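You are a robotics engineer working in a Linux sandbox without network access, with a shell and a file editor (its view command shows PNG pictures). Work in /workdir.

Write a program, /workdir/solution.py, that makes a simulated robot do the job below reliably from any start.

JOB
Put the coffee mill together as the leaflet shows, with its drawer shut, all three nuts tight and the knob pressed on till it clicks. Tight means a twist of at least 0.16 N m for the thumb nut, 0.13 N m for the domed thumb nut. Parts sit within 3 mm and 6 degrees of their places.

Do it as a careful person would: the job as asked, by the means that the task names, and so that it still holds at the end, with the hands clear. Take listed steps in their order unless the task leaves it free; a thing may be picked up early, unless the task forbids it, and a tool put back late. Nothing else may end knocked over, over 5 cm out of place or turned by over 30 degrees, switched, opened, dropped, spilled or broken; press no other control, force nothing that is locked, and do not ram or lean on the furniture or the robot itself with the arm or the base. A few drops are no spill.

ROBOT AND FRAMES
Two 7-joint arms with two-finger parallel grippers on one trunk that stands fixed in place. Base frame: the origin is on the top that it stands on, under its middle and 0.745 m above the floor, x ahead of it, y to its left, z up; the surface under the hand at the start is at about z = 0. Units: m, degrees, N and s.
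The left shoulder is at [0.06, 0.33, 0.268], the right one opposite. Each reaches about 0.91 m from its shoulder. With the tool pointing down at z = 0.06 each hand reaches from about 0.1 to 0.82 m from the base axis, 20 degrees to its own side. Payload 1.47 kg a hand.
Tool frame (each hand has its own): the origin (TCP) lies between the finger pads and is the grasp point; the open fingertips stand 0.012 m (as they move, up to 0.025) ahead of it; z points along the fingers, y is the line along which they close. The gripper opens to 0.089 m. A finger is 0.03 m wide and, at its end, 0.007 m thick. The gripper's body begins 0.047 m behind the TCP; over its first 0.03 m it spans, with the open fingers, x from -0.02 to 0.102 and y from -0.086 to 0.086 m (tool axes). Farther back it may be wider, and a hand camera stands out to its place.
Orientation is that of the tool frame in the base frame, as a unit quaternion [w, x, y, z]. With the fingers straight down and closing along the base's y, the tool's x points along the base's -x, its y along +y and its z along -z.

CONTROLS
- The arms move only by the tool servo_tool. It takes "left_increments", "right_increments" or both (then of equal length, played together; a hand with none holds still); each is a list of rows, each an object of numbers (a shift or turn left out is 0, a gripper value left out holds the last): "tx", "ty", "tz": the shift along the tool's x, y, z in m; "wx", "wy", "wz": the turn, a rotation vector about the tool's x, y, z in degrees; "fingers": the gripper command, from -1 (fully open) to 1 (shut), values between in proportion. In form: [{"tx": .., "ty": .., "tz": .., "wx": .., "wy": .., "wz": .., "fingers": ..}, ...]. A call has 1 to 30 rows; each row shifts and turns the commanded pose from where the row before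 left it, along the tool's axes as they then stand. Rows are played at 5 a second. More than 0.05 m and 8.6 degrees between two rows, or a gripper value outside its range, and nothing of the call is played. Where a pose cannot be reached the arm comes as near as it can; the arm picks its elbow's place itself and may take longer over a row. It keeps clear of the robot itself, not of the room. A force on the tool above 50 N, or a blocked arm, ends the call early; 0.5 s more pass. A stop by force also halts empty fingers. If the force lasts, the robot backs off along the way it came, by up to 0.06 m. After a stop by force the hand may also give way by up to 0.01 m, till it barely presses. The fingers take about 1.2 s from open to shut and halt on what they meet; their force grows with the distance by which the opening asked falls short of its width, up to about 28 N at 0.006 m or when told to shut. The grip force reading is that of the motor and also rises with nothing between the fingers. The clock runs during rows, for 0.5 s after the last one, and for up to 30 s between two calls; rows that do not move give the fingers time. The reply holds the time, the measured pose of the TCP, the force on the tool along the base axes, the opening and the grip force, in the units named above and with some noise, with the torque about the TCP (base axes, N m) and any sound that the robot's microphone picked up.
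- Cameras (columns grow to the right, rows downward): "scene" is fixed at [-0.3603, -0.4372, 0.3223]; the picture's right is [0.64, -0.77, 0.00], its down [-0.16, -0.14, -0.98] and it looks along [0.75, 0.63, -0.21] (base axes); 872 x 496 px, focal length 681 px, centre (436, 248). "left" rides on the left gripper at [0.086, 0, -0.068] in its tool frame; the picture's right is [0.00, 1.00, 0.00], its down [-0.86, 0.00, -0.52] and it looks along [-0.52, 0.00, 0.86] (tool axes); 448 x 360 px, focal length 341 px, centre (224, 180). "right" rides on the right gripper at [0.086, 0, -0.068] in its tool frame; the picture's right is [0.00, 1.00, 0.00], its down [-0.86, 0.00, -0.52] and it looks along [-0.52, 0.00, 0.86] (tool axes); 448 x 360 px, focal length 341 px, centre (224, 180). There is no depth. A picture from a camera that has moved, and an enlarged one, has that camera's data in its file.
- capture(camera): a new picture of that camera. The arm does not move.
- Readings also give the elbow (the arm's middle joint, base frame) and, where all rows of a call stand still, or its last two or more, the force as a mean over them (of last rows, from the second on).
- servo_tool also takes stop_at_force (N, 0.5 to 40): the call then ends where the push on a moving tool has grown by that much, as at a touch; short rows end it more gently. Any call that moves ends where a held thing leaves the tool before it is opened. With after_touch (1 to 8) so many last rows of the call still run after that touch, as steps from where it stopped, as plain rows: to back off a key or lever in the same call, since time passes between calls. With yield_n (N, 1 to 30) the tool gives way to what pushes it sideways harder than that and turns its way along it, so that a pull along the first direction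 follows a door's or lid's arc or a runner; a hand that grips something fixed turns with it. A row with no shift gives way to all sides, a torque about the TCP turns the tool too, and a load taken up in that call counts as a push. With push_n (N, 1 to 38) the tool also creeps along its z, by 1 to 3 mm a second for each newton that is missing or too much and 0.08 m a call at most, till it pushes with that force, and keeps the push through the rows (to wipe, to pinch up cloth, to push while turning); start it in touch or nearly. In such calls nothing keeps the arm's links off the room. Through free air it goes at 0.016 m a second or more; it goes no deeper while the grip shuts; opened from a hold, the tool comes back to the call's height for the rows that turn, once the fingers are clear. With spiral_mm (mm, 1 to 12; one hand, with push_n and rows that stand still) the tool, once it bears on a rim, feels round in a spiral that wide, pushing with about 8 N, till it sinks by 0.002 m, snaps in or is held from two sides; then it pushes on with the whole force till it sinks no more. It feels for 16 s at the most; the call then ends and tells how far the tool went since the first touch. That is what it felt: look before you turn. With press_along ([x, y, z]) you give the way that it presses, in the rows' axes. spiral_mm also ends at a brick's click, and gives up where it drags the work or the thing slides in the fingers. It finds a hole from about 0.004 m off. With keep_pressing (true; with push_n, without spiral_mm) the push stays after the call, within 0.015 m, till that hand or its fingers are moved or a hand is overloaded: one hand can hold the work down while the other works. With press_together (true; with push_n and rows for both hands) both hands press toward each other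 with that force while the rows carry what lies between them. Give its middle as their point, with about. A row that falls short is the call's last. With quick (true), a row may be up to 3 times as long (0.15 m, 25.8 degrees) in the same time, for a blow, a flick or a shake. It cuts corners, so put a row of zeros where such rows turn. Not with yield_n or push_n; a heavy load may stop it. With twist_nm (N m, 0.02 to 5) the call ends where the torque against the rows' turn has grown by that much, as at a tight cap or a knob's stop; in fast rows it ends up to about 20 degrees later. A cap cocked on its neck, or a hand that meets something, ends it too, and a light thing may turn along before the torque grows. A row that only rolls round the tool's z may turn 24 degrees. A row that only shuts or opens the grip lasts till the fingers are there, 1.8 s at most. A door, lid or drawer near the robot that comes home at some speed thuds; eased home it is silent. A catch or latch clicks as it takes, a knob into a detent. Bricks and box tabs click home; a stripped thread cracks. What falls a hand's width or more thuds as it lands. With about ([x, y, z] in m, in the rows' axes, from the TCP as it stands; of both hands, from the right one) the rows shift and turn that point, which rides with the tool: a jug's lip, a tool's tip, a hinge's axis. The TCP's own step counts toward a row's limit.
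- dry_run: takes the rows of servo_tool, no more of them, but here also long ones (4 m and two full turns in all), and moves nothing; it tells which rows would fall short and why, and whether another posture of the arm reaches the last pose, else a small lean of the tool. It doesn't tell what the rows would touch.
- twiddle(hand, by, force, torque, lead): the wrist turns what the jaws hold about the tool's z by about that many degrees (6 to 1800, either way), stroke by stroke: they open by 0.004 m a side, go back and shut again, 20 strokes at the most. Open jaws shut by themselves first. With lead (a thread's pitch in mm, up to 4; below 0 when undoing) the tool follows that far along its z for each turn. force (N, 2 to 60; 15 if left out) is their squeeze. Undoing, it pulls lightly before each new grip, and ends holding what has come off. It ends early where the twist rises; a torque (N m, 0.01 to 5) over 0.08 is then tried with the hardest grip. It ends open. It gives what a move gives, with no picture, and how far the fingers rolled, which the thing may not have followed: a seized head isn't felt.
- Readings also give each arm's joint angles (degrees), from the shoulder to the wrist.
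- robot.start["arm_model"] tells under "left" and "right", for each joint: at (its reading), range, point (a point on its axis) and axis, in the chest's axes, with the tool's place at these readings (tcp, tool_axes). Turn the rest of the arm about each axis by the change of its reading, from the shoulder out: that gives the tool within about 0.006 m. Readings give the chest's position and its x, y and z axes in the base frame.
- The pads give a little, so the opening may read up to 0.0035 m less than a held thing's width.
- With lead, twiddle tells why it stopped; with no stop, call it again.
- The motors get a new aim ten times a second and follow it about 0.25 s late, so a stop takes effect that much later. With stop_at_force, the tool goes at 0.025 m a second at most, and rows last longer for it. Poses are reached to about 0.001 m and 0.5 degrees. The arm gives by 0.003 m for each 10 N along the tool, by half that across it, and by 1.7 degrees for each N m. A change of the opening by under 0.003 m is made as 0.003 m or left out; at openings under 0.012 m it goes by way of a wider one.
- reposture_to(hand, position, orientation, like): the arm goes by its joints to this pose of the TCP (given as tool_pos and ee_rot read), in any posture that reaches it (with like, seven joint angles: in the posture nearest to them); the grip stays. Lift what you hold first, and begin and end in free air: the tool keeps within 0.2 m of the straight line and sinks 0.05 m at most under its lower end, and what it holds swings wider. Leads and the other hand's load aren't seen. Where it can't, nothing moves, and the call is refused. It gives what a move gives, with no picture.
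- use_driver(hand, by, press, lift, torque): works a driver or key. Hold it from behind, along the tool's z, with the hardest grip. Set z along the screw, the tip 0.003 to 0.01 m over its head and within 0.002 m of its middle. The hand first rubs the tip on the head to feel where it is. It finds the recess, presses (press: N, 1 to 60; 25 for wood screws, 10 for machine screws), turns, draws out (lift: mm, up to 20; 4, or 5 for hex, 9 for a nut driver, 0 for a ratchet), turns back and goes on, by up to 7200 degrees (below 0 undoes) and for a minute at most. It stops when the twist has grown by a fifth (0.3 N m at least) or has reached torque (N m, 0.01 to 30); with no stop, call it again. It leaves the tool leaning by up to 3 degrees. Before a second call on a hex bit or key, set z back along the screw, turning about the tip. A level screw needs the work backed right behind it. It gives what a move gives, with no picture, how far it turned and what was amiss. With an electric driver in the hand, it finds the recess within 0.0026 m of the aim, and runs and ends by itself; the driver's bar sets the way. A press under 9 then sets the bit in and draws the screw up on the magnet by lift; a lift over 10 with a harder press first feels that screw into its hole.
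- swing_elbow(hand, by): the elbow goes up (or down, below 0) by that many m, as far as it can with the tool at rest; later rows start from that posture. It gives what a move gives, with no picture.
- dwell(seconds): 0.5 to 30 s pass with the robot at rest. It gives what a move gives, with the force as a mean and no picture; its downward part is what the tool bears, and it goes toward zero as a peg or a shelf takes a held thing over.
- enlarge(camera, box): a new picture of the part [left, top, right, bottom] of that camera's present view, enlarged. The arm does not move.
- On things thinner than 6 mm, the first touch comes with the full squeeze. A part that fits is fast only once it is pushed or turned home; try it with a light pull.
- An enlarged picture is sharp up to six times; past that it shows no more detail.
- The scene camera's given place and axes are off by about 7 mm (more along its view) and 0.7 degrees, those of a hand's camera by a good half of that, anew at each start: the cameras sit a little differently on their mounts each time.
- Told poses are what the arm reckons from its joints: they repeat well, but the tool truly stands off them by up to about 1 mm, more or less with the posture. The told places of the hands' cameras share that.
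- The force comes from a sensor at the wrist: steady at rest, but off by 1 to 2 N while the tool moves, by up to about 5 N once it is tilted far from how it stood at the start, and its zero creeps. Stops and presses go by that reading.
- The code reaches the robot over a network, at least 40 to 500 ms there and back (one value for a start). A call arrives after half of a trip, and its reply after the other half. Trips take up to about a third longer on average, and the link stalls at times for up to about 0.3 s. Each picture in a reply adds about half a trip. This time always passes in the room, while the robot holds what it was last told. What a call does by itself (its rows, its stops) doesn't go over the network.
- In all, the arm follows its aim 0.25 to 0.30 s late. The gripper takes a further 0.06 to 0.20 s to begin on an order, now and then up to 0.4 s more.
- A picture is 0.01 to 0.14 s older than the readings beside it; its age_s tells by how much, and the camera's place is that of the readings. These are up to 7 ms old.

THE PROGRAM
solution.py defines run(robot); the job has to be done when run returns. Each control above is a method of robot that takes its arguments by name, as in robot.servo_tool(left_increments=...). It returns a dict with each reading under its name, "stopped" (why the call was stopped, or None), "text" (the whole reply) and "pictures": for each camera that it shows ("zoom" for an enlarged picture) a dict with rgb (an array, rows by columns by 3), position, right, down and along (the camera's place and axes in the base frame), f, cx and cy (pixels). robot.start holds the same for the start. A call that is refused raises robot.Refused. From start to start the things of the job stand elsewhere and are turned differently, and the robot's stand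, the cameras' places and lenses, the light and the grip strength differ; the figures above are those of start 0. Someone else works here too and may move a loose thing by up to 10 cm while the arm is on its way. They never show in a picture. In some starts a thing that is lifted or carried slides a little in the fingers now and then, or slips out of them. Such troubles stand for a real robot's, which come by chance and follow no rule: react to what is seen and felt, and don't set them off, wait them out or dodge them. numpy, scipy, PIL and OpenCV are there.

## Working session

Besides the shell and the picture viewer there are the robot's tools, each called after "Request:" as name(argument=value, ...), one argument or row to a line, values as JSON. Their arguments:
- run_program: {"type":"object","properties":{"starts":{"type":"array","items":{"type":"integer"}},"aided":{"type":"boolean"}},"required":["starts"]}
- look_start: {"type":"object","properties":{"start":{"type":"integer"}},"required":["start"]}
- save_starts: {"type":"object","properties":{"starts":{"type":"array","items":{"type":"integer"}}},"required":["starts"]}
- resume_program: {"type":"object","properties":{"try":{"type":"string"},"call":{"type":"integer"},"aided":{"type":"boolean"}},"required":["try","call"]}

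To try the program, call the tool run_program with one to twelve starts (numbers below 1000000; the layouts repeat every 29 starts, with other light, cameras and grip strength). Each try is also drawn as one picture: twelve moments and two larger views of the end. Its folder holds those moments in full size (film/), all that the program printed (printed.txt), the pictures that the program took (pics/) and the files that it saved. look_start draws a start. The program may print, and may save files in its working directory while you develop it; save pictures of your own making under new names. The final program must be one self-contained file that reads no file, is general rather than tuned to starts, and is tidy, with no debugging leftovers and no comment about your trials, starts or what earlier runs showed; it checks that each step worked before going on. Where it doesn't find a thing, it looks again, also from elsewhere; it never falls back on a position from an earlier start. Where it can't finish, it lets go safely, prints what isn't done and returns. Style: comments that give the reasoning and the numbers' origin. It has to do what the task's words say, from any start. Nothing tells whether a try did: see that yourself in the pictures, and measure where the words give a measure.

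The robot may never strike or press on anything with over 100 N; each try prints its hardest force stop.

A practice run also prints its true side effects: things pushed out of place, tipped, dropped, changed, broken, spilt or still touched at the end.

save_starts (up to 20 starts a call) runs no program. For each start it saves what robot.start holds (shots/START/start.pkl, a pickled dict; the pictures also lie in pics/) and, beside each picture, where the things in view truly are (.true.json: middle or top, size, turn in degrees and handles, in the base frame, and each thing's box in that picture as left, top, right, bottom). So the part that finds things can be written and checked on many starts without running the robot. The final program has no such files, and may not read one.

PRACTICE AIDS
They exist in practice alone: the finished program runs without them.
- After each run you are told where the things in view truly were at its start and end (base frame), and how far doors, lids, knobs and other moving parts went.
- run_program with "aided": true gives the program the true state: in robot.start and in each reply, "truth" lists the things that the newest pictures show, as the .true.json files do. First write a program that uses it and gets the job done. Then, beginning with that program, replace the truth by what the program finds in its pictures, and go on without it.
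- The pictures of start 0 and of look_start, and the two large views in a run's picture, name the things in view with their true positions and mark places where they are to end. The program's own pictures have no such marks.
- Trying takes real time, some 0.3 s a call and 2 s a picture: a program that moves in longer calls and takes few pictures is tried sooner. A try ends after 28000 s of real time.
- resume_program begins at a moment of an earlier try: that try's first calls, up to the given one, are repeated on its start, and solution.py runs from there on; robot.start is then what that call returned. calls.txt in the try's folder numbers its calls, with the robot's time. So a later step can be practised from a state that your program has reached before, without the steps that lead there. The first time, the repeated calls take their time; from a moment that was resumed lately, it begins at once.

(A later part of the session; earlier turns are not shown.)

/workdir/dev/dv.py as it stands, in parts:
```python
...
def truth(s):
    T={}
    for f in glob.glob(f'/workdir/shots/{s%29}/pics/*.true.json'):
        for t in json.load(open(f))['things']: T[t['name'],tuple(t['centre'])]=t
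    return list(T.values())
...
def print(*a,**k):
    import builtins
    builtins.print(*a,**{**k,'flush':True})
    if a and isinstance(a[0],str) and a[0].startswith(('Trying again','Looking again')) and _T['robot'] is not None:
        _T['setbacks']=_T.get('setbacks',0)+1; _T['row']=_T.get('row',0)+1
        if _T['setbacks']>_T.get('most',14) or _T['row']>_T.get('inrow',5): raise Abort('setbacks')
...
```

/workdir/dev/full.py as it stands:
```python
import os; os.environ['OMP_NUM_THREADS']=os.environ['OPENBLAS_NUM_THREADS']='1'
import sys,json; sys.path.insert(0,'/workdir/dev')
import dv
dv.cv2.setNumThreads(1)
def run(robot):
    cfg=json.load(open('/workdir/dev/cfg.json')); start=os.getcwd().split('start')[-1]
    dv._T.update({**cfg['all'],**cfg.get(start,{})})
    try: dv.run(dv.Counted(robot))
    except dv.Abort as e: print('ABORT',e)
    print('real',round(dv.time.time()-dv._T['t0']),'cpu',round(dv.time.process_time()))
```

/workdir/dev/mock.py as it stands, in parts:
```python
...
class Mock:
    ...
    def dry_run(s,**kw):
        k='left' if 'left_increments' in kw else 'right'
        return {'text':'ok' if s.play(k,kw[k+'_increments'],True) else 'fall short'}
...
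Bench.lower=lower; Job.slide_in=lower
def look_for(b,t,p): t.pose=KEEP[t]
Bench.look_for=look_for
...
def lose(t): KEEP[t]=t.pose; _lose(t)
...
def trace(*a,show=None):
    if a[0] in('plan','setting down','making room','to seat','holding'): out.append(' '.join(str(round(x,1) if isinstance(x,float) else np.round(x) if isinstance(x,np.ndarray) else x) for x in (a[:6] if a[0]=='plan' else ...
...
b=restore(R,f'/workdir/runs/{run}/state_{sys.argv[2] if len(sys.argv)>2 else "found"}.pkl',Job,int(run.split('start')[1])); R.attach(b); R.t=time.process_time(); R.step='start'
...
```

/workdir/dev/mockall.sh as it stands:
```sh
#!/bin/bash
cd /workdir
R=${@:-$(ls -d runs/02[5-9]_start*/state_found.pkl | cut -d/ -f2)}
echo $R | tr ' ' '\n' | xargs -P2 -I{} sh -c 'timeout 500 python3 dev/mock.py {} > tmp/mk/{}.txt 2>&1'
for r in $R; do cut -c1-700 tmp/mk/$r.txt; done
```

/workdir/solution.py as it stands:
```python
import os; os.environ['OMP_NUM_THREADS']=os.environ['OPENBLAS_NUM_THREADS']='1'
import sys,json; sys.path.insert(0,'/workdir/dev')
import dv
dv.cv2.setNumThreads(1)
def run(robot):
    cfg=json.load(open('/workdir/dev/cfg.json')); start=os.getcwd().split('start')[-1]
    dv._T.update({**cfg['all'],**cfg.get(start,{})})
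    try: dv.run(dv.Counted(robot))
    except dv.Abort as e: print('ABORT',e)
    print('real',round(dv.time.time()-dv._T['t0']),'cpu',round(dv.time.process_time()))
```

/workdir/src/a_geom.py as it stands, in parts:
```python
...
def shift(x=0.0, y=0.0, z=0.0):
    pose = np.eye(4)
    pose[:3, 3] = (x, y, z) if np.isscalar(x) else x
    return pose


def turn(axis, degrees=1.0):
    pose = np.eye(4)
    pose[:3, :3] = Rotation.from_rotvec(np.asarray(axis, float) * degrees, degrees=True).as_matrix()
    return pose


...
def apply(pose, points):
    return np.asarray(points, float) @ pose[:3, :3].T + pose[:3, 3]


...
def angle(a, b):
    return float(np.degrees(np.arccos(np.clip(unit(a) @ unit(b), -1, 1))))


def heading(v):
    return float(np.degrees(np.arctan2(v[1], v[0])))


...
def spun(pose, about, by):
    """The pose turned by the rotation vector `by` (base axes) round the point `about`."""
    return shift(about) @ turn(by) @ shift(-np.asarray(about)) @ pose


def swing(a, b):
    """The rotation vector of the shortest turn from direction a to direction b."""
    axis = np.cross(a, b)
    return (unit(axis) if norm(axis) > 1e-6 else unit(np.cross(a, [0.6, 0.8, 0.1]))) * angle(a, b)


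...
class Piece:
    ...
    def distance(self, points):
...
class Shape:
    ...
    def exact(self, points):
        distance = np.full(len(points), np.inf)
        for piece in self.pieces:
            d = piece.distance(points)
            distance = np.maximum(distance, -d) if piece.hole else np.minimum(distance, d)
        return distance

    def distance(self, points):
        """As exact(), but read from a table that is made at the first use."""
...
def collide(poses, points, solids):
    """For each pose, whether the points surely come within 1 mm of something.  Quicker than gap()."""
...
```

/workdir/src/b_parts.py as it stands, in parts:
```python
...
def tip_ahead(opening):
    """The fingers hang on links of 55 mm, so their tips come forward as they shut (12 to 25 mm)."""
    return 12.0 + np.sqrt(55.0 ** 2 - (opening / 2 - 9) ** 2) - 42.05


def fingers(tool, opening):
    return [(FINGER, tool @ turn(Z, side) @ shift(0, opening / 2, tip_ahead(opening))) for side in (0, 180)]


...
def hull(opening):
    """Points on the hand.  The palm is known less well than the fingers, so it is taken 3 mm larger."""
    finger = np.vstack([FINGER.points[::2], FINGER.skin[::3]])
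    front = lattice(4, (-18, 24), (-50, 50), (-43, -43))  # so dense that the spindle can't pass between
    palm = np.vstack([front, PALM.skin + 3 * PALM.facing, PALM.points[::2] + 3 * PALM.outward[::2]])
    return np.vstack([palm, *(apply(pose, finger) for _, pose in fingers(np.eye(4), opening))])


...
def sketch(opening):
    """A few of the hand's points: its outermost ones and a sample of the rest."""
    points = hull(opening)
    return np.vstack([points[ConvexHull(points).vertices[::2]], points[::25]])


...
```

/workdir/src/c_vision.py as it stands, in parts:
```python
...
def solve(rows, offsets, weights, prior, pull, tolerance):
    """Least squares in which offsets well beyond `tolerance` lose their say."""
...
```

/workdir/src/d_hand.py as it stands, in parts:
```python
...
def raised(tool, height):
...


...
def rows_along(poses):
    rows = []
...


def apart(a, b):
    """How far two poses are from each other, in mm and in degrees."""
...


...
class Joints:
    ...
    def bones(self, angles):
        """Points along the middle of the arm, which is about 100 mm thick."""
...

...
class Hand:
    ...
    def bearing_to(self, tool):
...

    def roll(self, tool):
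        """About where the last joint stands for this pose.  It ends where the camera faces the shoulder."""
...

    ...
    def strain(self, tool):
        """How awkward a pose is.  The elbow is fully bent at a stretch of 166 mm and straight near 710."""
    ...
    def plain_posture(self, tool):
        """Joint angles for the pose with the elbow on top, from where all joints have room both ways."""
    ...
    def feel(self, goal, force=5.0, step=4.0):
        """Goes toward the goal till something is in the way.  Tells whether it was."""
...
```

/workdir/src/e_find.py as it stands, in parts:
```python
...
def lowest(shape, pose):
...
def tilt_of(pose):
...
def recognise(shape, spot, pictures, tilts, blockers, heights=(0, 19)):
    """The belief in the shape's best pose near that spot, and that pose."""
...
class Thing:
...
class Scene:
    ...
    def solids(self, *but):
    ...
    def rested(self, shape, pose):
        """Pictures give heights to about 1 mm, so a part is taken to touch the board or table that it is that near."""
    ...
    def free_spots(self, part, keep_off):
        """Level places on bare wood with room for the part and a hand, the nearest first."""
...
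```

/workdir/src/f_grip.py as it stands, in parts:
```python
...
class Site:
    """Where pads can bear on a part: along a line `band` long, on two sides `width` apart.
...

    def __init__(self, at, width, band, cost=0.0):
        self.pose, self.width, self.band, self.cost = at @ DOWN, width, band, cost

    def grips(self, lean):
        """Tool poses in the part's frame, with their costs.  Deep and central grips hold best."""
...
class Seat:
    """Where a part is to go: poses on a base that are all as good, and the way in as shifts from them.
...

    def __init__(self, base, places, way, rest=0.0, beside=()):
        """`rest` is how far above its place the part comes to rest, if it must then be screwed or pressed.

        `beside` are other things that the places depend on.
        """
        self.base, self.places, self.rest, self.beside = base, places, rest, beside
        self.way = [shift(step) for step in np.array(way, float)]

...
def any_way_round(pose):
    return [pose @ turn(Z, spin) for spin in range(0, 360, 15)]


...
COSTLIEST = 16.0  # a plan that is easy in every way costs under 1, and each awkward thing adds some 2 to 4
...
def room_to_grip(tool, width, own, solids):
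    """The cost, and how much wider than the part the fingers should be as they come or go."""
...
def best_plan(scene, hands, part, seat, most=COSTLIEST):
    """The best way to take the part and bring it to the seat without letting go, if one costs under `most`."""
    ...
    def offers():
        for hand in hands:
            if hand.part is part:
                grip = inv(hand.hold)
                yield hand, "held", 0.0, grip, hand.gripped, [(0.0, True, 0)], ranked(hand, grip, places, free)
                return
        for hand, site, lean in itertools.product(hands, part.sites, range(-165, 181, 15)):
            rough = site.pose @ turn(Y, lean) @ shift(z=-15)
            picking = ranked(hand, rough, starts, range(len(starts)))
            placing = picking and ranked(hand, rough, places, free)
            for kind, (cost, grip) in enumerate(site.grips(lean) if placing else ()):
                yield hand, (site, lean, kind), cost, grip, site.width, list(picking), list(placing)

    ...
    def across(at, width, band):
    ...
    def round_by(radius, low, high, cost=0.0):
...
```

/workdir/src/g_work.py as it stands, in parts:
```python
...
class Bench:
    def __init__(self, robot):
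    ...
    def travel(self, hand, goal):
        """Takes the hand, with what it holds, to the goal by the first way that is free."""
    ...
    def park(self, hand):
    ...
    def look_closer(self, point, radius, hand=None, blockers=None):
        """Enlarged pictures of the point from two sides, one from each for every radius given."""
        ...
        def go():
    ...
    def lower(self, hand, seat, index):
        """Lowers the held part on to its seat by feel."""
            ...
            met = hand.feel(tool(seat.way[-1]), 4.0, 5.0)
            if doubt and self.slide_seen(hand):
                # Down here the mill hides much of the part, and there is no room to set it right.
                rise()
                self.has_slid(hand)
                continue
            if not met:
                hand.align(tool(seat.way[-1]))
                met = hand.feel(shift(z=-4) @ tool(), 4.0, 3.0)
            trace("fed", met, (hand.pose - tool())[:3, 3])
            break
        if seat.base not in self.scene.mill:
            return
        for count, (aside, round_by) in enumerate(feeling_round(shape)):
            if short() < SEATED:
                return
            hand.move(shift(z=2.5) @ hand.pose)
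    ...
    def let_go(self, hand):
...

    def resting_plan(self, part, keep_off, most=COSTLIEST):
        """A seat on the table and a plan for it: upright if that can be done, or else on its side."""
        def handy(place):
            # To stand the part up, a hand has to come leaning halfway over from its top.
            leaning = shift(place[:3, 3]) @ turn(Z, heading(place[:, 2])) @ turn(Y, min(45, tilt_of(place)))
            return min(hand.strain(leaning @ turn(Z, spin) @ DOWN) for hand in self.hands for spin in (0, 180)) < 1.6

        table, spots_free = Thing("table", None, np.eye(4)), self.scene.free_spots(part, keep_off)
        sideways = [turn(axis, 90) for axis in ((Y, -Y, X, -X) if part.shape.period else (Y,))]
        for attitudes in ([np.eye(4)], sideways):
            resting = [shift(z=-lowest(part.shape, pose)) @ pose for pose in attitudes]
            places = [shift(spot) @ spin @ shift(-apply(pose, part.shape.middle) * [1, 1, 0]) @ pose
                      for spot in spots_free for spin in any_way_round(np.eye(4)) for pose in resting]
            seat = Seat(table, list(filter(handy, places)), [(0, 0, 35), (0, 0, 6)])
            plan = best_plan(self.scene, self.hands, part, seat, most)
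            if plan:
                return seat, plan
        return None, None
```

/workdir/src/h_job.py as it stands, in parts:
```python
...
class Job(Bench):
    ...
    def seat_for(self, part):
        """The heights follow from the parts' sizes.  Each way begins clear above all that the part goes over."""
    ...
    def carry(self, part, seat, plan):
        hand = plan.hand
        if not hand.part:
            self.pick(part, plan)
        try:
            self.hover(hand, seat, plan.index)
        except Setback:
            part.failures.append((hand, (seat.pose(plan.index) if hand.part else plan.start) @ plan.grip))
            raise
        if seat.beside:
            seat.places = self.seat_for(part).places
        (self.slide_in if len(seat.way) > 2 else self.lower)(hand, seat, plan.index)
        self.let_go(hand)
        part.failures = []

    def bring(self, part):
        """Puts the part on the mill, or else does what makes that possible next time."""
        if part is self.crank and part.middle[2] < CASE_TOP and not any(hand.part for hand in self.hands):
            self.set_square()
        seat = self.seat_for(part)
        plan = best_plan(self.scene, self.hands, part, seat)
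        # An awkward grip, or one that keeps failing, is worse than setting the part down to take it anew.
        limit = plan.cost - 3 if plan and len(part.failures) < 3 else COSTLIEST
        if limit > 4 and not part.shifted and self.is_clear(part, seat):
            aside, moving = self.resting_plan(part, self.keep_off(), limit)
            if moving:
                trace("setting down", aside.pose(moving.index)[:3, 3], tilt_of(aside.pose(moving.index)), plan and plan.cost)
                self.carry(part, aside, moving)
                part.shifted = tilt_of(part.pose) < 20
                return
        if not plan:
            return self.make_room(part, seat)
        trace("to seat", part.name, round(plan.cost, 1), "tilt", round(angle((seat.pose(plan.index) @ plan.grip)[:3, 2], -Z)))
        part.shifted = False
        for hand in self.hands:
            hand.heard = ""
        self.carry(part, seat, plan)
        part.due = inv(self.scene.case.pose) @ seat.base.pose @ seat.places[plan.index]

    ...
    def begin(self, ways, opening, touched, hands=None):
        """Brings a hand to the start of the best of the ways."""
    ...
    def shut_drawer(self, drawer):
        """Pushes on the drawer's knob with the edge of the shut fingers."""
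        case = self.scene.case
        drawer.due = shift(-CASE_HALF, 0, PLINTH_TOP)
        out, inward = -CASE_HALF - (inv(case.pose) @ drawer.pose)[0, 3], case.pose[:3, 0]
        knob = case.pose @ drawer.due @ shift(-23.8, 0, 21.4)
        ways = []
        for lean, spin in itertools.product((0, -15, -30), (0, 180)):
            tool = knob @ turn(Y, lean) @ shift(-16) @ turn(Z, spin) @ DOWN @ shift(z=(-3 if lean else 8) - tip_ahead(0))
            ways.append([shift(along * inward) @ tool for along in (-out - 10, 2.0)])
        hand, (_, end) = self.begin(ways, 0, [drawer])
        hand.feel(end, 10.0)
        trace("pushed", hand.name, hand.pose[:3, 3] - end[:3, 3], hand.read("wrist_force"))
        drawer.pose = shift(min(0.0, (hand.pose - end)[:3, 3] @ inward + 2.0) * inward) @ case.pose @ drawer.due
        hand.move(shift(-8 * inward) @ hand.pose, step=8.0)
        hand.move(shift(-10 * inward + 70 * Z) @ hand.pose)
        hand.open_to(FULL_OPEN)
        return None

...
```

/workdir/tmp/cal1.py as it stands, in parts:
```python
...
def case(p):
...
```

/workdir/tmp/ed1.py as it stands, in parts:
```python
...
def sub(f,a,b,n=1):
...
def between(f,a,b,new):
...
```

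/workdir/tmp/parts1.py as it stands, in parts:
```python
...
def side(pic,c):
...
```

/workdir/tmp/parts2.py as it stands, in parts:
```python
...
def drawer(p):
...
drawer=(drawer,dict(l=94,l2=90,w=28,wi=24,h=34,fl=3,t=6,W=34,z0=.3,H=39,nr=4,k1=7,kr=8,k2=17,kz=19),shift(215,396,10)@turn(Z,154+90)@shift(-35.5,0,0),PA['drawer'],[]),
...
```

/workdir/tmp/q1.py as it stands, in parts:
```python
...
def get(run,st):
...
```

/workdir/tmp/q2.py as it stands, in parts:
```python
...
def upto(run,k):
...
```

View /workdir/tmp/m.png

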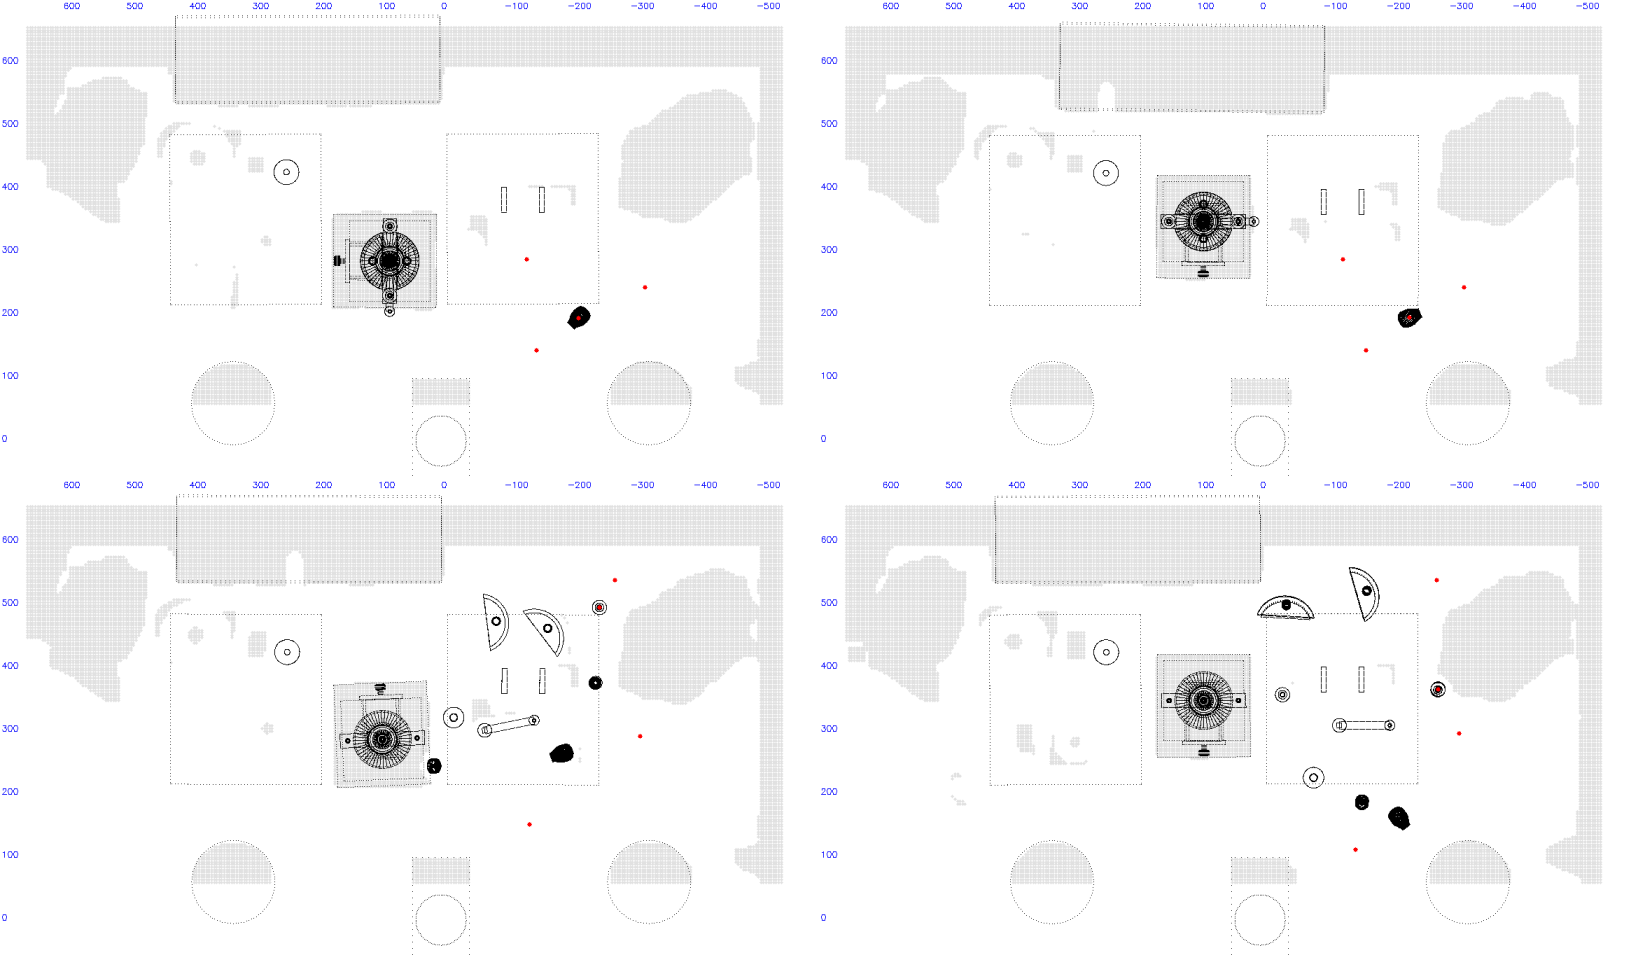

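```bash
cd /workdir && cp -r src tmp/src_ctx9a && python3 - <<'E'
import sys; sys.path.insert(0,'tmp')
from ed1 import *
f='src/f_grip.py'
sub(f,'''    def __init__(self, at, width, band, cost=0.0):
        self.pose, self.width, self.band, self.cost = at @ DOWN, width, band, cost
''','''    def __init__(self, at, width, band, cost=0.0, leans=range(-165, 181, 15)):
        self.pose, self.width, self.band, self.cost, self.leans = at @ DOWN, width, band, cost, leans
''')
sub(f,'''        for hand, site, lean in itertools.product(hands, part.sites, range(-165, 181, 15)):
''','''        for hand, site, lean in ((hand, site, lean) for hand in hands for site in part.sites for lean in site.leans):
''')
between(f,'''    return [
        Thing("drawer"''',None,'''    def by_ends(length):
        # This covers the hole, so it only serves to move a part that lies where its sides can't be got at.
        return [Site(shift(z=length / 2) @ turn(X, way), length, 4, 0.5, leans=[0]) for way in (90, -90)]

    return [
        Thing("drawer", DRAWER, sites=[site for x in (20, 30, 45) for site in across(shift(x, 0, 24), 56, 18)]),
        Thing("spindle", SPINDLE, sites=round_by(4.9, 66, 88) + round_by(4.9, 46, 68, 0.3)),
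        Thing("burr ring", RING, sites=round_by(23, 17, 27)),
        # The hopper is wider than the fingers open.  Flat pads on its curved wall stay 5.2 mm apart.
        Thing("hopper", HOPPER, sites=across(shift(0, 43.4, 38), 5.2, 8) + round_by(27, 0, 13, 1.0)),
        Thing("bridge bar", BRIDGE, sites=across(shift(z=3.9) @ turn(Z, 90), 22, 7.8)),
        *(Thing("thumb nut", NUT, sites=round_by(11.6, 4, 14) + by_ends(14)) for _ in range(2)),
        *(Thing("half lid", LID, sites=[Site(at, 13.8, 9) for at in any_way_round(shift(27, 0, 20.5))]) for _ in range(2)),
        Thing("notched wheel", WHEEL, sites=round_by(16.6, 0, 11.8) + by_ends(11.8)),
        Thing("crank", CRANK, sites=across(shift(29, 0, 7.4), 11.6, 7)),
        Thing("domed nut", DOME, sites=round_by(10.6, 0, 12) + by_ends(20.8)),
        Thing("knob", KNOB, sites=round_by(13.4, 15, 28) + by_ends(36))]
''')
f='src/g_work.py'
between(f,'    def resting_plan(',None,'''    def resting_plan(self, part, keep_off, most=COSTLIEST):
        """A seat on the table and a plan for it: upright if that can be done, or else on its side.

        Leaning fingers reach the table before a small part does.  Then the part is let go a few mm above
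        it and up to 15 degrees askew, which is far from the 39 or more at which a squat one would tip over.
        """
        def handy(place):
            # To stand the part up, a hand has to come leaning halfway over from its top.
            leaning = shift(place[:3, 3]) @ turn(Z, heading(place[:, 2])) @ turn(Y, min(45, tilt_of(place)))
            return min(hand.strain(leaning @ turn(Z, spin) @ DOWN) for hand in self.hands for spin in (0, 180)) < 1.6

        shape, table, spots_free = part.shape, Thing("table", None, np.eye(4)), self.scene.free_spots(part, keep_off)
        upright = [] if shape is SPINDLE else [np.eye(4)]
        sideways = [turn(axis, 90) for axis in ((Y, -Y, X, -X) if shape.period else (Y,))]
        manners = [(0.0, [0]), (5.0, [0, -15, 15])][:1 + (shape in (NUT, DOME, WHEEL, RING))]
        for attitudes, (drop, skews) in itertools.product((upright, sideways), manners):
            resting = [turn(Y, skew) @ pose for pose in attitudes for skew in skews]
            resting = [shift(*-apply(pose, shape.middle)[:2], drop - lowest(shape, pose)) @ pose for pose in resting]
            places = [shift(spot) @ spin @ pose for spot in spots_free for spin in any_way_round(np.eye(4)) for pose in resting]
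            seat = Seat(table, list(filter(handy, places)), [(0, 0, 35), (0, 0, 6)], beyond=0.0 if drop else 4.0)
            plan = best_plan(self.scene, self.hands, part, seat, most - drop / 5)
            if plan:
                return seat, plan
        return None, None

    def look_again(self, part):
        """A part that is set down may roll or tip, so it is looked for anew where it was let go."""
        scene, shape, middle = self.scene, part.shape, part.middle
        part.lose()
        pictures, blockers = self.look_closer(middle, shape.radius + 22), scene.blockers()
        sure, pose = recognise(shape, middle[:2], pictures, (0, 20 if shape.period else 180), blockers)
        trace("set down", part.name, round(sure, 2), apply(pose, shape.middle) - middle, round(tilt_of(pose)), show=(pictures, [(shape, pose)]))
        if sure > scene.SURE:
            part.pose = scene.rested(shape, pose)
''')
sub(f,"met = hand.feel(shift(z=-4) @ tool(), 4.0, 3.0)","met = hand.feel(shift(z=-seat.beyond) @ tool(), 4.0, 3.0)")
f='src/f_grip.py'
sub(f,'''rest=0.0, beside=()):
        """`rest` is how far above its place the part comes to rest, if it must then be screwed or pressed.

        `beside` are other things that the places depend on.
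        """
        self.base, self.places, self.rest, self.beside = base, places, rest, beside
''','''rest=0.0, beside=(), beyond=4.0):
        """`rest` is how far above its place the part comes to rest, if it must then be screwed or pressed.

        The hand feels for it up to `beyond` lower.  `beside` are other things that the places depend on.
        """
        self.base, self.places, self.rest, self.beside, self.beyond = base, places, rest, beside, beyond
''')
f='src/h_job.py'
sub(f,'''        self.let_go(hand)
        part.failures = []
''','''        self.let_go(hand)
        part.failures = []
        if seat.base not in self.scene.mill:
            self.look_again(part)
''')
sub(f,"part.shifted = tilt_of(part.pose) < 20","part.shifted = part.pose is not None and tilt_of(part.pose) < 20")
between(f,'''        knob = case.pose @ drawer.due @ shift(-23.8''','''        hand, (_, end) = self.begin(ways, 0, [drawer])''','''        knob = case.pose @ drawer.due @ shift(-23.8, 0, 21.4)
        ways = []
        for lean, aside, spin in itertools.product((0, -15, -30), (0, -20, 20), range(0, 360, 30)):
            tool = turn(X, aside) @ turn(Y, lean) @ turn(Z, spin) @ DOWN @ shift(z=8 - tip_ahead(0))
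            points = apply(tool, hull(0))
            tool = knob @ shift(-points[norm(points[:, 1:], axis=1) < 7, 0].max()) @ tool
            ways.append([shift(along * inward) @ tool for along in (-out - 10, 2.0)])
''')
sub(f,"Pushes on the drawer's knob with the edge of the shut fingers.","Pushes on the drawer's knob with the side of the shut fingers.")
sub('dev/mock.py',"def look_for(b,t,p)","""def look_again(b,t):
    b.look_closer(t.middle,t.shape.radius+22); ti=tilt_of(t.pose); a=t.pose[:3,2]
    t.pose=spun(t.pose,t.middle,swing(a,Z if ti<45 else a*[1,1,0]))
    for _ in range(5): t.pose=shift(z=-2)@t.pose; T=b.scene.rested(t.shape,t.pose); t.pose,stop=T,T is not t.pose; 
    P=apply(t.pose,t.shape.points); on=any(bd.shape is BOARD and bd.shape.exact(apply(inv(bd.pose),[[*t.middle[:2],5]]))[0]<0 for bd in b.scene.boards)
    t.pose=shift(z=on*BOARD_TOP-P[:,2].min())@t.pose
Bench.look_again=look_again
def look_for(b,t,p)""")
E
timeout 575 dev/mockall.sh 027_start2 028_start27 027_start6 027_start9 027_start8 028_start15
```

```text
027_start2
   [15s] setting down [ 298. -323.   20.] 105.0 None | plan thumb nut right 9.0 tilt 36 | to seat thumb nut 3.8 tilt 30 | plan thumb nut left 3.8 tilt 60
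   [61s] setting down [ 161. -133.   10.] 90.0 None | plan domed nut right 5.5 tilt 52 | setting down [ 142. -136.   10.] 90.0 None | plan domed nut left 0.3 tilt 0 | to seat domed nut 4.9 tilt 30 | plan domed nut left 4.9 tilt 60 | holding 2.1 right 18.5
   -> done calls 542 cpu 109 {'room': (51, 'left', 'thumb nut'), 'arms': (186, 'left', 'domed nut')}
028_start27
   [10s] to seat spindle 4.1 tilt 45 | plan spindle left 4.1 tilt 21
   STUCK thumb nut making room notched wheel [356. 324.  10.] | plan notched wheel left 2.9 tilt 0 | Trying again, as no way was found to handle the thumb nut. | Trying again, as no way was found to handle the thumb nut. | Trying again, as no way was found to handle the thumb nut. | Trying again, as no way was found to handle the thumb nut.
027_start6
   [9s] to seat thumb nut 0.9 tilt 0 | plan thumb nut left 0.9 tilt 0
   [14s] to seat domed nut 2.1 tilt 0 | plan domed nut left 2.1 tilt 0 | holding 4.2 left 0
   STUCK domed nut Trying again, as no way was found to handle the knob. | Trying again, as no way was found to handle the knob. | Trying again, as no way was found to handle the knob. | Trying again, as no way was found to handle the knob.
027_start9
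   [8s] to seat domed nut 2.1 tilt 0 | plan domed nut right 2.1 tilt 0 | holding 2.1 right 18.5
   STUCK domed nut Trying again, as no way was found to handle the knob. | Trying again, as no way was found to handle the knob. | Trying again, as no way was found to handle the knob. | Trying again, as no way was found to handle the knob.
027_start8
   [5s] to seat drawer 6.4 tilt 15 | plan drawer left 6.4 tilt 15
   [8s] to seat domed nut 2.1 tilt 0 | plan domed nut left 2.1 tilt 0 | holding 2.1 right 18.5
   [39s] setting down [251. -69.  24.] 90.0 None | plan knob right 1.9 tilt 30 | to seat knob 4.0 tilt 75 | plan knob left 4.0 tilt 15
   -> done calls 493 cpu 85 {'room': (90, 'right', 'start'), 'arms': (203, 'left', 'crank')}
028_start15
   [9s] setting down [201. 548.   0.] 0.0 None | plan drawer left 1.3 tilt 30 | to seat drawer 0.1 tilt 0 | plan drawer left 0.1 tilt 0
   [9s] to seat thumb nut 0.9 tilt 0 | plan thumb nut right 0.9 tilt 0
   [51s] setting down [ 285. -128.   20.] 90.0 None | plan domed nut right 2.8 tilt 15 | to seat domed nut 4.8 tilt 30 | plan domed nut left 4.8 tilt 60 | holding 2.2 right 18.5
   -> done calls 518 cpu 103 {'room': (88, 'left', 'half lid'), 'arms': (203, 'left', 'domed nut')}
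```

```bash
cd /workdir && cat > tmp/q3.py <<'E'
import sys; sys.path.insert(0,'tmp')
from q2 import *
def picks(b,part,top=8):
    sc=b.scene; shape=part.shape; solids=sc.solids(part); why=collections.Counter(); good=[]
    starts=[part.pose] if shape.period else any_way_round(part.pose@turn(Z,heading(part.pose[2,:2])))
    for hand in b.hands:
      for si,site in enumerate(part.sites):
        for lean in site.leans:
          for k,st in enumerate(starts):
            s=hand.strain(st@site.pose@turn(Y,lean)@shift(z=-15))
            if s==np.inf: why[hand.name,'strain']+=1; continue
            G=list(site.grips(lean)); hit=collide([st@g for c,g in G],sketch(round(site.width+2)),solids) if G else []
            best=(np.inf,)
            for (c,g),h in zip(G,hit):
                if not h and shape.distance(apply(g,hull(round(site.width+2)))).min()>.2:
                    r=room_to_grip(st@g,site.width,(shape,st),solids)[0]
                    if r<np.inf: best=min(best,(c+r+s,round(c,1),round(r,1),round(s,1),g[:3,3].tolist(),g),key=lambda x:x[0])
            if best[0]==np.inf: why[hand.name,'room']+=1; continue
            t=st@best[-1]; ok=[hand.plain_posture(p) is not None for p in(t,raised(t@shift(z=-STAND_OFF),CRUISING))]
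            good.append((round(best[0],1),hand.name,si,lean,k*15,'tilt',round(angle(t[:3,2],-Z)),best[1:4],ok,apply(t,hand.WRIST).round()))
    print(part.name,part.middle,dict(why))
    good.sort(key=lambda g:g[0])
    for g in good[:top]: print('  ',*g)
    print('  ok:'); 
    for g in [g for g in good if all(g[8])][:top]: print('  ',*g)
if __name__=='__main__':
    for run,k,j in(('027_start6',12,12),('027_start9',12,12),('028_start27',6,6)):
        b=upto(run,k); picks(b,b.scene.parts[j])
E
time python3 tmp/q3.py
```

```text
knob [ 195.48 -218.73   13.58] {('right', 'strain'): 464, ('right', 'room'): 155, ('left', 'strain'): 474, ('left', 'room'): 138}
   2.6 left 0 105 0 tilt 15 (np.float64(1.2), np.float64(1.2), 0.1) [False, False] [ 145. -168.  271.]
   3.1 left 0 90 0 tilt 0 (np.float64(1.6), np.float64(1.5), 0.0) [False, False] [ 191. -214.  282.]
   3.2 left 0 120 0 tilt 30 (np.float64(1.3), np.float64(1.3), 0.6) [False, False] [ 104. -126.  246.]
   3.5 left 0 120 15 tilt 33 (np.float64(2.1), np.float64(0.7), 0.7) [False, False] [  66. -175.  243.]
   4.0 left 0 -105 180 tilt 15 (np.float64(1.2), np.float64(1.2), 1.5) [False, False] [ 145. -168.  271.]
   4.1 left 1 0 90 tilt 0 (np.float64(2.1), np.float64(1.8), 0.1) [False, False] [ 188. -226.  281.]
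   4.2 left 0 -120 180 tilt 30 (np.float64(1.3), np.float64(1.3), 1.6) [False, False] [ 104. -126.  246.]
   4.5 left 0 -120 195 tilt 33 (np.float64(2.1), np.float64(0.7), 1.7) [False, False] [  66. -175.  243.]
  ok:
knob [ 196.19 -237.62   13.58] {('right', 'strain'): 471, ('right', 'room'): 150, ('left', 'strain'): 498, ('left', 'room'): 115}
   1.1 left 2 0 270 tilt 0 (1.1, 0.0, 0.0) [False, False] [ 187. -241.  276.]
   1.3 left 2 0 285 tilt 15 (1.1, 0.0, 0.1) [False, False] [ 250. -215.  270.]
   1.4 left 1 0 105 tilt 15 (1.2, np.float64(0.0), 0.1) [False, False] [ 250. -215.  272.]
   1.7 right 2 0 300 tilt 30 (1.1, np.float64(0.0), 0.6) [True, True] [ 309. -190.  246.]
   1.7 left 1 0 120 tilt 30 (1.1, np.float64(0.0), 0.6) [True, True] [ 309. -190.  246.]
   1.7 left 2 0 300 tilt 30 (1.1, np.float64(0.0), 0.6) [True, True] [ 309. -190.  246.]
   2.2 right 2 0 285 tilt 15 (1.1, 0.0, 1.1) [False, True] [ 250. -215.  270.]
   2.3 left 0 -75 165 tilt 21 (np.float64(1.2), np.float64(0.9), 0.3) [False, False] [ 108. -202.  265.]
  ok:
   1.7 right 2 0 300 tilt 30 (1.1, np.float64(0.0), 0.6) [True, True] [ 309. -190.  246.]
   1.7 left 1 0 120 tilt 30 (1.1, np.float64(0.0), 0.6) [True, True] [ 309. -190.  246.]
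   1.7 left 2 0 300 tilt 30 (1.1, np.float64(0.0), 0.6) [True, True] [ 309. -190.  246.]
   2.4 left 1 0 135 tilt 45 (1.1, np.float64(0.0), 1.3) [True, True] [ 361. -168.  206.]
   3.6 left 1 0 150 tilt 60 (1.1, np.float64(0.3), 2.3) [True, True] [ 399. -152.  152.]
thumb nut [244.6    9.56  13.29] {('right', 'room'): 258, ('right', 'strain'): 366, ('left', 'room'): 255, ('left', 'strain'): 369}
  ok:
real	0m11.366s
user	0m11.457s
sys	0m0.112s
```

```bash
cd /workdir && grep -h -o "REFUSED.\{0,200\}" runs/*/log.txt | sort | uniq -c | sort -rn | head; grep -h -o ".\{60\}itself.\{0,120\}" runs/*/log.txt | sed 's/[0-9.]\+/N/g' | sort | uniq -c | sort -rn | head; grep -l "fall short" runs/*/log.txt | head -20; grep -h -o ".\{0,80\}fall short.\{0,220\}" runs/*/log.txt | sed 's/[0-9.]\+/N/g' | sort | uniq -c | sort -rn | head -8
```

```text
     26 REFUSED it found no way there; nothing moved
runs/016_start7/log.txt
runs/025_start1/log.txt
     10 #N dry_run {'right_increments': 'N rows'} stopped=None | right hand would fall short: row N (row N: the arm would meet the other arm; short by N m and N degrees; no clear posture reaches the last pose from here; it does with the tool turned by [-N, N, N] degrees about the base axes)
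      6 #N dry_run {'left_increments': 'N rows'} stopped=None | left hand would fall short: row N (row N: joint N, N at its end (N is at the shoulder); short by N m and N degrees; another posture of the arm reaches the last pose)
      1 #N dry_run {'right_increments': 'N rows'} stopped=None | right hand would fall short: row N (row N: the arm would meet the other arm; short by N m and N degrees; no clear posture reaches the last pose from here; it does with the tool turned by [-N, N, -N] degrees about the base axes)
```

```bash
cd /workdir && python3 - <<'E'
import sys; sys.path.insert(0,'tmp')
from q3 import *
import cProfile,pstats
b=upto('027_start9',12); p=b.knob
_bp=dv.best_plan
def bp(scene,hands,part,seat,most):
    t=time.time(); r=_bp(scene,hands,part,seat,most); print('places',len(seat.places),r and (round(r.cost,1),r.hand.name),round(time.time()-t,1)); return r
dv.best_plan=bp
pr=cProfile.Profile(); pr.enable()
bp(b.scene,b.hands,p,b.seat_for(p),16)
b.resting_plan(p,[])
pr.disable(); pstats.Stats(pr).sort_stats('cumtime').print_stats(22)
E
```

```text
places 24 None 9.0
places 48 None 8.8
places 58 None 27.2
         22752108 function calls (22724826 primitive calls) in 45.178 seconds

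   Ordered by: cumulative time
   List reduced from 277 to 22 due to restriction <22>

   ncalls  tottime  percall  cumtime  percall filename:lineno(function)
        3    0.001    0.000   45.076   15.025 <stdin>:6(bp)
        3    0.167    0.056   45.075   15.025 /workdir/src/f_grip.py:89(best_plan)
        1    0.001    0.001   36.141   36.141 /workdir/src/g_work.py:427(resting_plan)
     2063    0.016    0.000   19.196    0.009 /workdir/src/f_grip.py:100(placing_room)
     6323    6.720    0.001   18.035    0.003 /workdir/src/a_geom.py:239(gap)
   438073   15.307    0.000   15.307    0.000 {method 'reduce' of 'numpy.ufunc' objects}
     4060    2.723    0.001   14.827    0.004 /workdir/src/a_geom.py:256(collide)
     2245    0.038    0.000   10.823    0.005 /workdir/src/f_grip.py:74(room_to_grip)
     4099    0.003    0.000    9.158    0.002 {built-in method builtins.all}
     5594    0.006    0.000    9.156    0.002 /workdir/src/f_grip.py:157(<genexpr>)
     3525    0.029    0.000    9.150    0.003 /workdir/src/d_hand.py:177(plain_posture)
     3539    0.426    0.000    7.602    0.002 /workdir/src/d_hand.py:86(solve)
    38105    0.021    0.000    5.899    0.000 {method 'all' of 'numpy.ndarray' objects}
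    24191    0.716    0.000    4.505    0.000 /workdir/src/d_hand.py:68(chain)
    88740    0.963    0.000    4.264    0.000 /workdir/src/a_geom.py:197(distance)
     7971    0.038    0.000    3.587    0.000 /workdir/src/a_geom.py:190(exact)
    11986    0.410    0.000    3.524    0.000 /workdir/src/a_geom.py:102(distance)
   181503    0.683    0.000    3.267    0.000 /workdir/src/a_geom.py:61(spun)
    11986    2.141    0.000    2.586    0.000 /workdir/src/a_geom.py:81(polygon_distance)
   556771    2.175    0.000    2.263    0.000 /workdir/src/a_geom.py:41(apply)
```

```bash
cd /workdir && cat > dev/ex_reach.py <<'E'
import os; os.environ['OMP_NUM_THREADS']=os.environ['OPENBLAS_NUM_THREADS']='1'
import sys,json,re; sys.path.insert(0,'/workdir/dev')
import dv
from dv import *
def run(robot):
    b=Job(robot); R,L=b.hands; b.park(R); b.park(L)
    def plain(h,tool):
        return h.joints.solve(tool,np.array([-h.side*h.bearing_to(tool),0,0,110,0,80,h.side*h.roll(tool)],float))
    for h,o in((L,R),(R,L)):
        s=h.side; base=o.shoulder[:2]
        for tw in(0,-90*s):
            home=shift(330,-120*s,200)@turn(Z,tw)@DOWN
            try: b.travel(h,home)
            except Setback as e: print(e); continue
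            for name,centre,bearings,radii in(('base',base,(0,25,50,75),(230,210,190,175,160,145,130,115)),('mast',np.zeros(2),(0,35,70),(190,170,150,135,120,105,90))):
                for be in bearings:
                    line=[]
                    for r in radii:
                        xy=centre+r*turn(Z,be*s)[:2,0]
                        g=shift(*xy,25)@turn(Z,tw)@DOWN
                        t=robot.dry_run(**{h.name+'_increments':rows_along([h.pose,raised(g,200),g])})['text']
                        q=plain(h,g); bo=h.joints.bones(q)[:,:2] if q is not None else np.zeros((1,2))
                        m=re.search(r'\(row (\d): ([^;]*);',t)
                        line.append(f"{r}({norm(bo-base,axis=1).min():.0f},{norm(bo,axis=1).min():.0f}):"+('ok' if 'fall short' not in t else m.group(1)+m.group(2)[-14:] if m else t[:60]))
                        if 'fall short' in t: break
                    print(h.name,tw,name,be,*line[-2:])
        b.park(h)
E
cp dev/ex_reach.py solution.py
```

```text
(no output)
```

Request:
run_program(
  starts=[3],
  aided=true,
)

```text
start 3: the program ran to its end; ended at 55 s after 101 calls; force stops 0; side effects: none; picture: runs/029_start3/film.png
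truly, at the start (base frame, m): mill case middle [0.34, 0.09, 0.071], turned -90.0 degrees; grounds drawer middle [0.215, 0.396, 0.03], turned 154.0 degrees; burr spindle middle [0.492, 0.205, 0.056], turned -104.0 degrees; burr ring middle [0.263, 0.268, 0.024], turned 77.0 degrees; copper hopper middle [0.425, 0.365, 0.031], turned -90.0 degrees; bridge bar middle [0.38, -0.13, 0.022], turned -90.0 degrees; half lid middle [0.45, -0.068, 0.024], turned -90.0 degrees; half lid middle [0.498, -0.235, 0.02], turned -27.0 degrees; notched wheel middle [0.308, -0.045, 0.016], turned -90.0 degrees; mill crank middle [0.525, -0.116, 0.012], turned -112.0 degrees; thumb nut middle [0.245, -0.04, 0.017], turned -90.0 degrees; thumb nut middle [0.225, -0.102, 0.017], turned -124.0 degrees; crank knob middle [0.279, -0.176, 0.024], turned 95.0 degrees; domed thumb nut middle [0.337, -0.102, 0.02], turned -34.0 degrees; hopper board middle [0.35, 0.31, 0.013], turned -90.0 degrees; crank board middle [0.35, -0.13, 0.009], turned -90.0 degrees
truly, at the end (base frame, m): mill case middle [0.34, 0.09, 0.071], turned -90.0 degrees; grounds drawer middle [0.215, 0.396, 0.03], turned 154.0 degrees; burr spindle middle [0.492, 0.205, 0.056], turned -104.0 degrees; burr ring middle [0.263, 0.268, 0.024], turned 77.0 degrees; copper hopper middle [0.425, 0.365, 0.031], turned -90.0 degrees; bridge bar middle [0.38, -0.13, 0.022], turned -90.0 degrees; half lid middle [0.45, -0.068, 0.024], turned -90.0 degrees; half lid middle [0.498, -0.235, 0.02], turned -27.0 degrees; notched wheel middle [0.308, -0.045, 0.016], turned -90.0 degrees; mill crank middle [0.525, -0.116, 0.012], turned -112.0 degrees; thumb nut middle [0.245, -0.04, 0.017], turned -90.0 degrees; thumb nut middle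 [0.225, -0.102, 0.017], turned -124.0 degrees; crank knob middle [0.279, -0.176, 0.024], turned 95.0 degrees; domed thumb nut middle [0.337, -0.102, 0.02], turned -34.0 degrees; yellow t-shirt middle [0.443, -0.379, 0.032], its own corners (two of the hem, then the upper outer ends) [[0.364, -0.383, 0.001], [0.436, -0.375, 0.001], [0.492, -0.477, 0.001], [0.388, -0.302, 0.001]], the middle of its top edge [0.527, -0.401, 0.005], 20% lying open; red-checked towel middle [0.47, 0.536, 0.026], its own corners [[0.455, 0.516, 0.001], [0.573, 0.499, 0.007], [0.446, 0.493, 0.049], [0.338, 0.504, 0.009]], 16% lying open
left 0 base 0 230(217,166):1 the other arm
left 0 base 25 230(230,171):ok 210(210,162):1 the other arm
left 0 base 50 210(210,144):ok 190(190,135):1 the other arm
left 0 base 75 230(230,104):ok 210(210,99):1 the other arm
left 0 mast 0 135(339,132):ok 120(336,118):2e robot's body
left 0 mast 35 105(391,105):ok 90(382,90):ok
left 0 mast 70 190(336,0):2e robot's body
left -90 base 0 230(217,166):1 the other arm
left -90 base 25 190(190,152):ok 175(175,144):1 the other arm
left -90 base 50 190(190,135):ok 175(175,128):1 the other arm
left -90 base 75 210(336,0):ok 190(336,0):1 the other arm
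left -90 mast 0 120(336,118):ok 105(336,0):2e robot's body
left -90 mast 35 105(336,0):ok 90(336,0):2e robot's body
left -90 mast 70 190(336,0):1e robot's body
right 0 base 0 230(217,166):1 the other arm
right 0 base 25 230(230,171):ok 210(210,162):1 the other arm
right 0 base 50 210(210,144):ok 190(190,135):1 the other arm
right 0 base 75 230(230,104):ok 210(210,99):1 the other arm
right 0 mast 0 135(339,132):ok 120(336,118):2e robot's body
right 0 mast 35 105(391,105):ok 90(382,90):ok
right 0 mast 70 190(335,0):2e robot's body
right 90 base 0 230(217,166):1 the other arm
right 90 base 25 210(210,162):ok 190(190,152):1 the other arm
right 90 base 50 190(190,135):ok 175(175,128):1 the other arm
right 90 base 75 210(335,0):ok 190(335,0):1 the other arm
right 90 mast 0 120(336,118):ok 105(335,0):2e robot's body
right 90 mast 35 105(335,0):ok 90(335,0):2e robot's body
right 90 mast 70 190(335,0):1e robot's body
```

```bash
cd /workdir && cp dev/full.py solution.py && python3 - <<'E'
import sys; sys.path.insert(0,'tmp')
from q3 import *
nm={id(v):k for k,v in vars(dv).items() if isinstance(v,Shape)}
for run,k,hn in(('028_start27',6,0),('027_start6',12,0)):
    b=upto(run,k); part=b.scene.parts[k]; sc=b.scene; shape=part.shape; solids=sc.solids(part); h=b.hands[hn]
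    print(run,[ (t['name'],t['centre'],t.get('size')) for t in truth(int(run.split('start')[1])) if norm(np.array(t['centre'])*1000-part.middle)<25])
    starts=any_way_round(part.pose@turn(Z,heading(part.pose[2,:2]))); res=[]
    for si,site in enumerate(part.sites):
      for lean in site.leans:
        for j,st in enumerate(starts):
          if h.strain(st@site.pose@turn(Y,lean)@shift(z=-15))==np.inf: continue
          for c,g in site.grips(lean):
            if g is None or abs(c)>9: continue
            P=apply(st@g,hull(round(site.width+2)))
            if P[:,2].min()<0: continue
            P8=apply(st@g,hull(round(site.width+8)))
            g1=gap(P,solids,5); 
            if g1>-1.5: res.append((round(min(g1,gap(P8,solids,5)),1),round(g1,1),si,lean,j*15,round(c,1),round(angle((st@g)[:3,2],-Z)),round(h.strain(st@g),1),round(P[:,2].min(),1),[(nm[id(s)],round(gap(P8+[0,0,50],[(s,shift(z=50)@p)],5),1)) for s,p in solids if gap(P8+[0,0,50],[(s,shift(z=50)@p)],5)<3],round(gap(P8+[0,0,50],[(shape,shift(z=50)@st)],5),1)))
    res.sort(key=lambda r:-r[0])
    for r in res[:8]: print('  ',*r)
E
```

```text
028_start27 []
   0.9 0.9 0 180 0 1.7 52 1.9 2.9 [('CASE', np.float64(1.1))] 4.1
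   0.5 0.5 0 -150 180 1.4 22 1.2 3.4 [('CASE', np.float64(0.8))] 4.1
   0.5 0.5 0 150 0 1.4 22 0.3 3.4 [('CASE', np.float64(0.8)), ('HOPPER', np.float64(0.7))] 4.1
   0.4 0.4 0 165 0 1.5 37 0.9 0.4 [('CASE', np.float64(1.9)), ('BOARD', np.float64(1.5))] 4.1
   -0.2 -0.2 0 -135 180 0.7 7 1.4 2.6 [('CASE', np.float64(-0.2)), ('BOARD', np.float64(-4.8))] 4.1
   -0.2 -0.2 0 135 0 0.7 7 0.0 2.6 [('CASE', np.float64(-0.2)), ('HOPPER', np.float64(-1.3)), ('BOARD', np.float64(-4.8))] 4.1
   -0.3 -0.1 0 -165 345 1.3 67 2.8 1.5 [('CASE', np.float64(-0.3)), ('BOARD', np.float64(-4.6))] 4.1
   -0.3 -0.3 0 180 0 1.0 52 1.9 1.9 [('CASE', np.float64(-0.1))] 4.1
027_start6 [('crank knob', [0.194, -0.22, 0.014], [0.027, 0.027, 0.036])]
   2.2 2.7 0 -45 195 2.2 47 3.9 2.7 [] 4.0
   2.2 2.7 0 135 15 2.2 47 5.2 2.7 [] 4.1
   2.1 3.0 0 -120 180 1.3 30 3.1 3.4 [('BOARD', np.float64(2.1))] 3.9
   2.1 3.0 0 120 0 1.3 30 3.2 3.4 [('BOARD', np.float64(2.1))] 3.9
   2.1 3.2 0 135 0 1.7 45 2.1 5.0 [('BOARD', np.float64(2.1))] 4.0
   1.9 3.4 0 -120 180 1.5 30 3.3 6.4 [('BOARD', np.float64(1.9))] 3.9
   1.9 3.2 0 -120 180 2.1 30 inf 8.4 [('BOARD', np.float64(1.9))] 4.1
   1.9 3.4 0 120 0 1.5 30 3.5 6.4 [('BOARD', np.float64(1.9))] 3.9
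```

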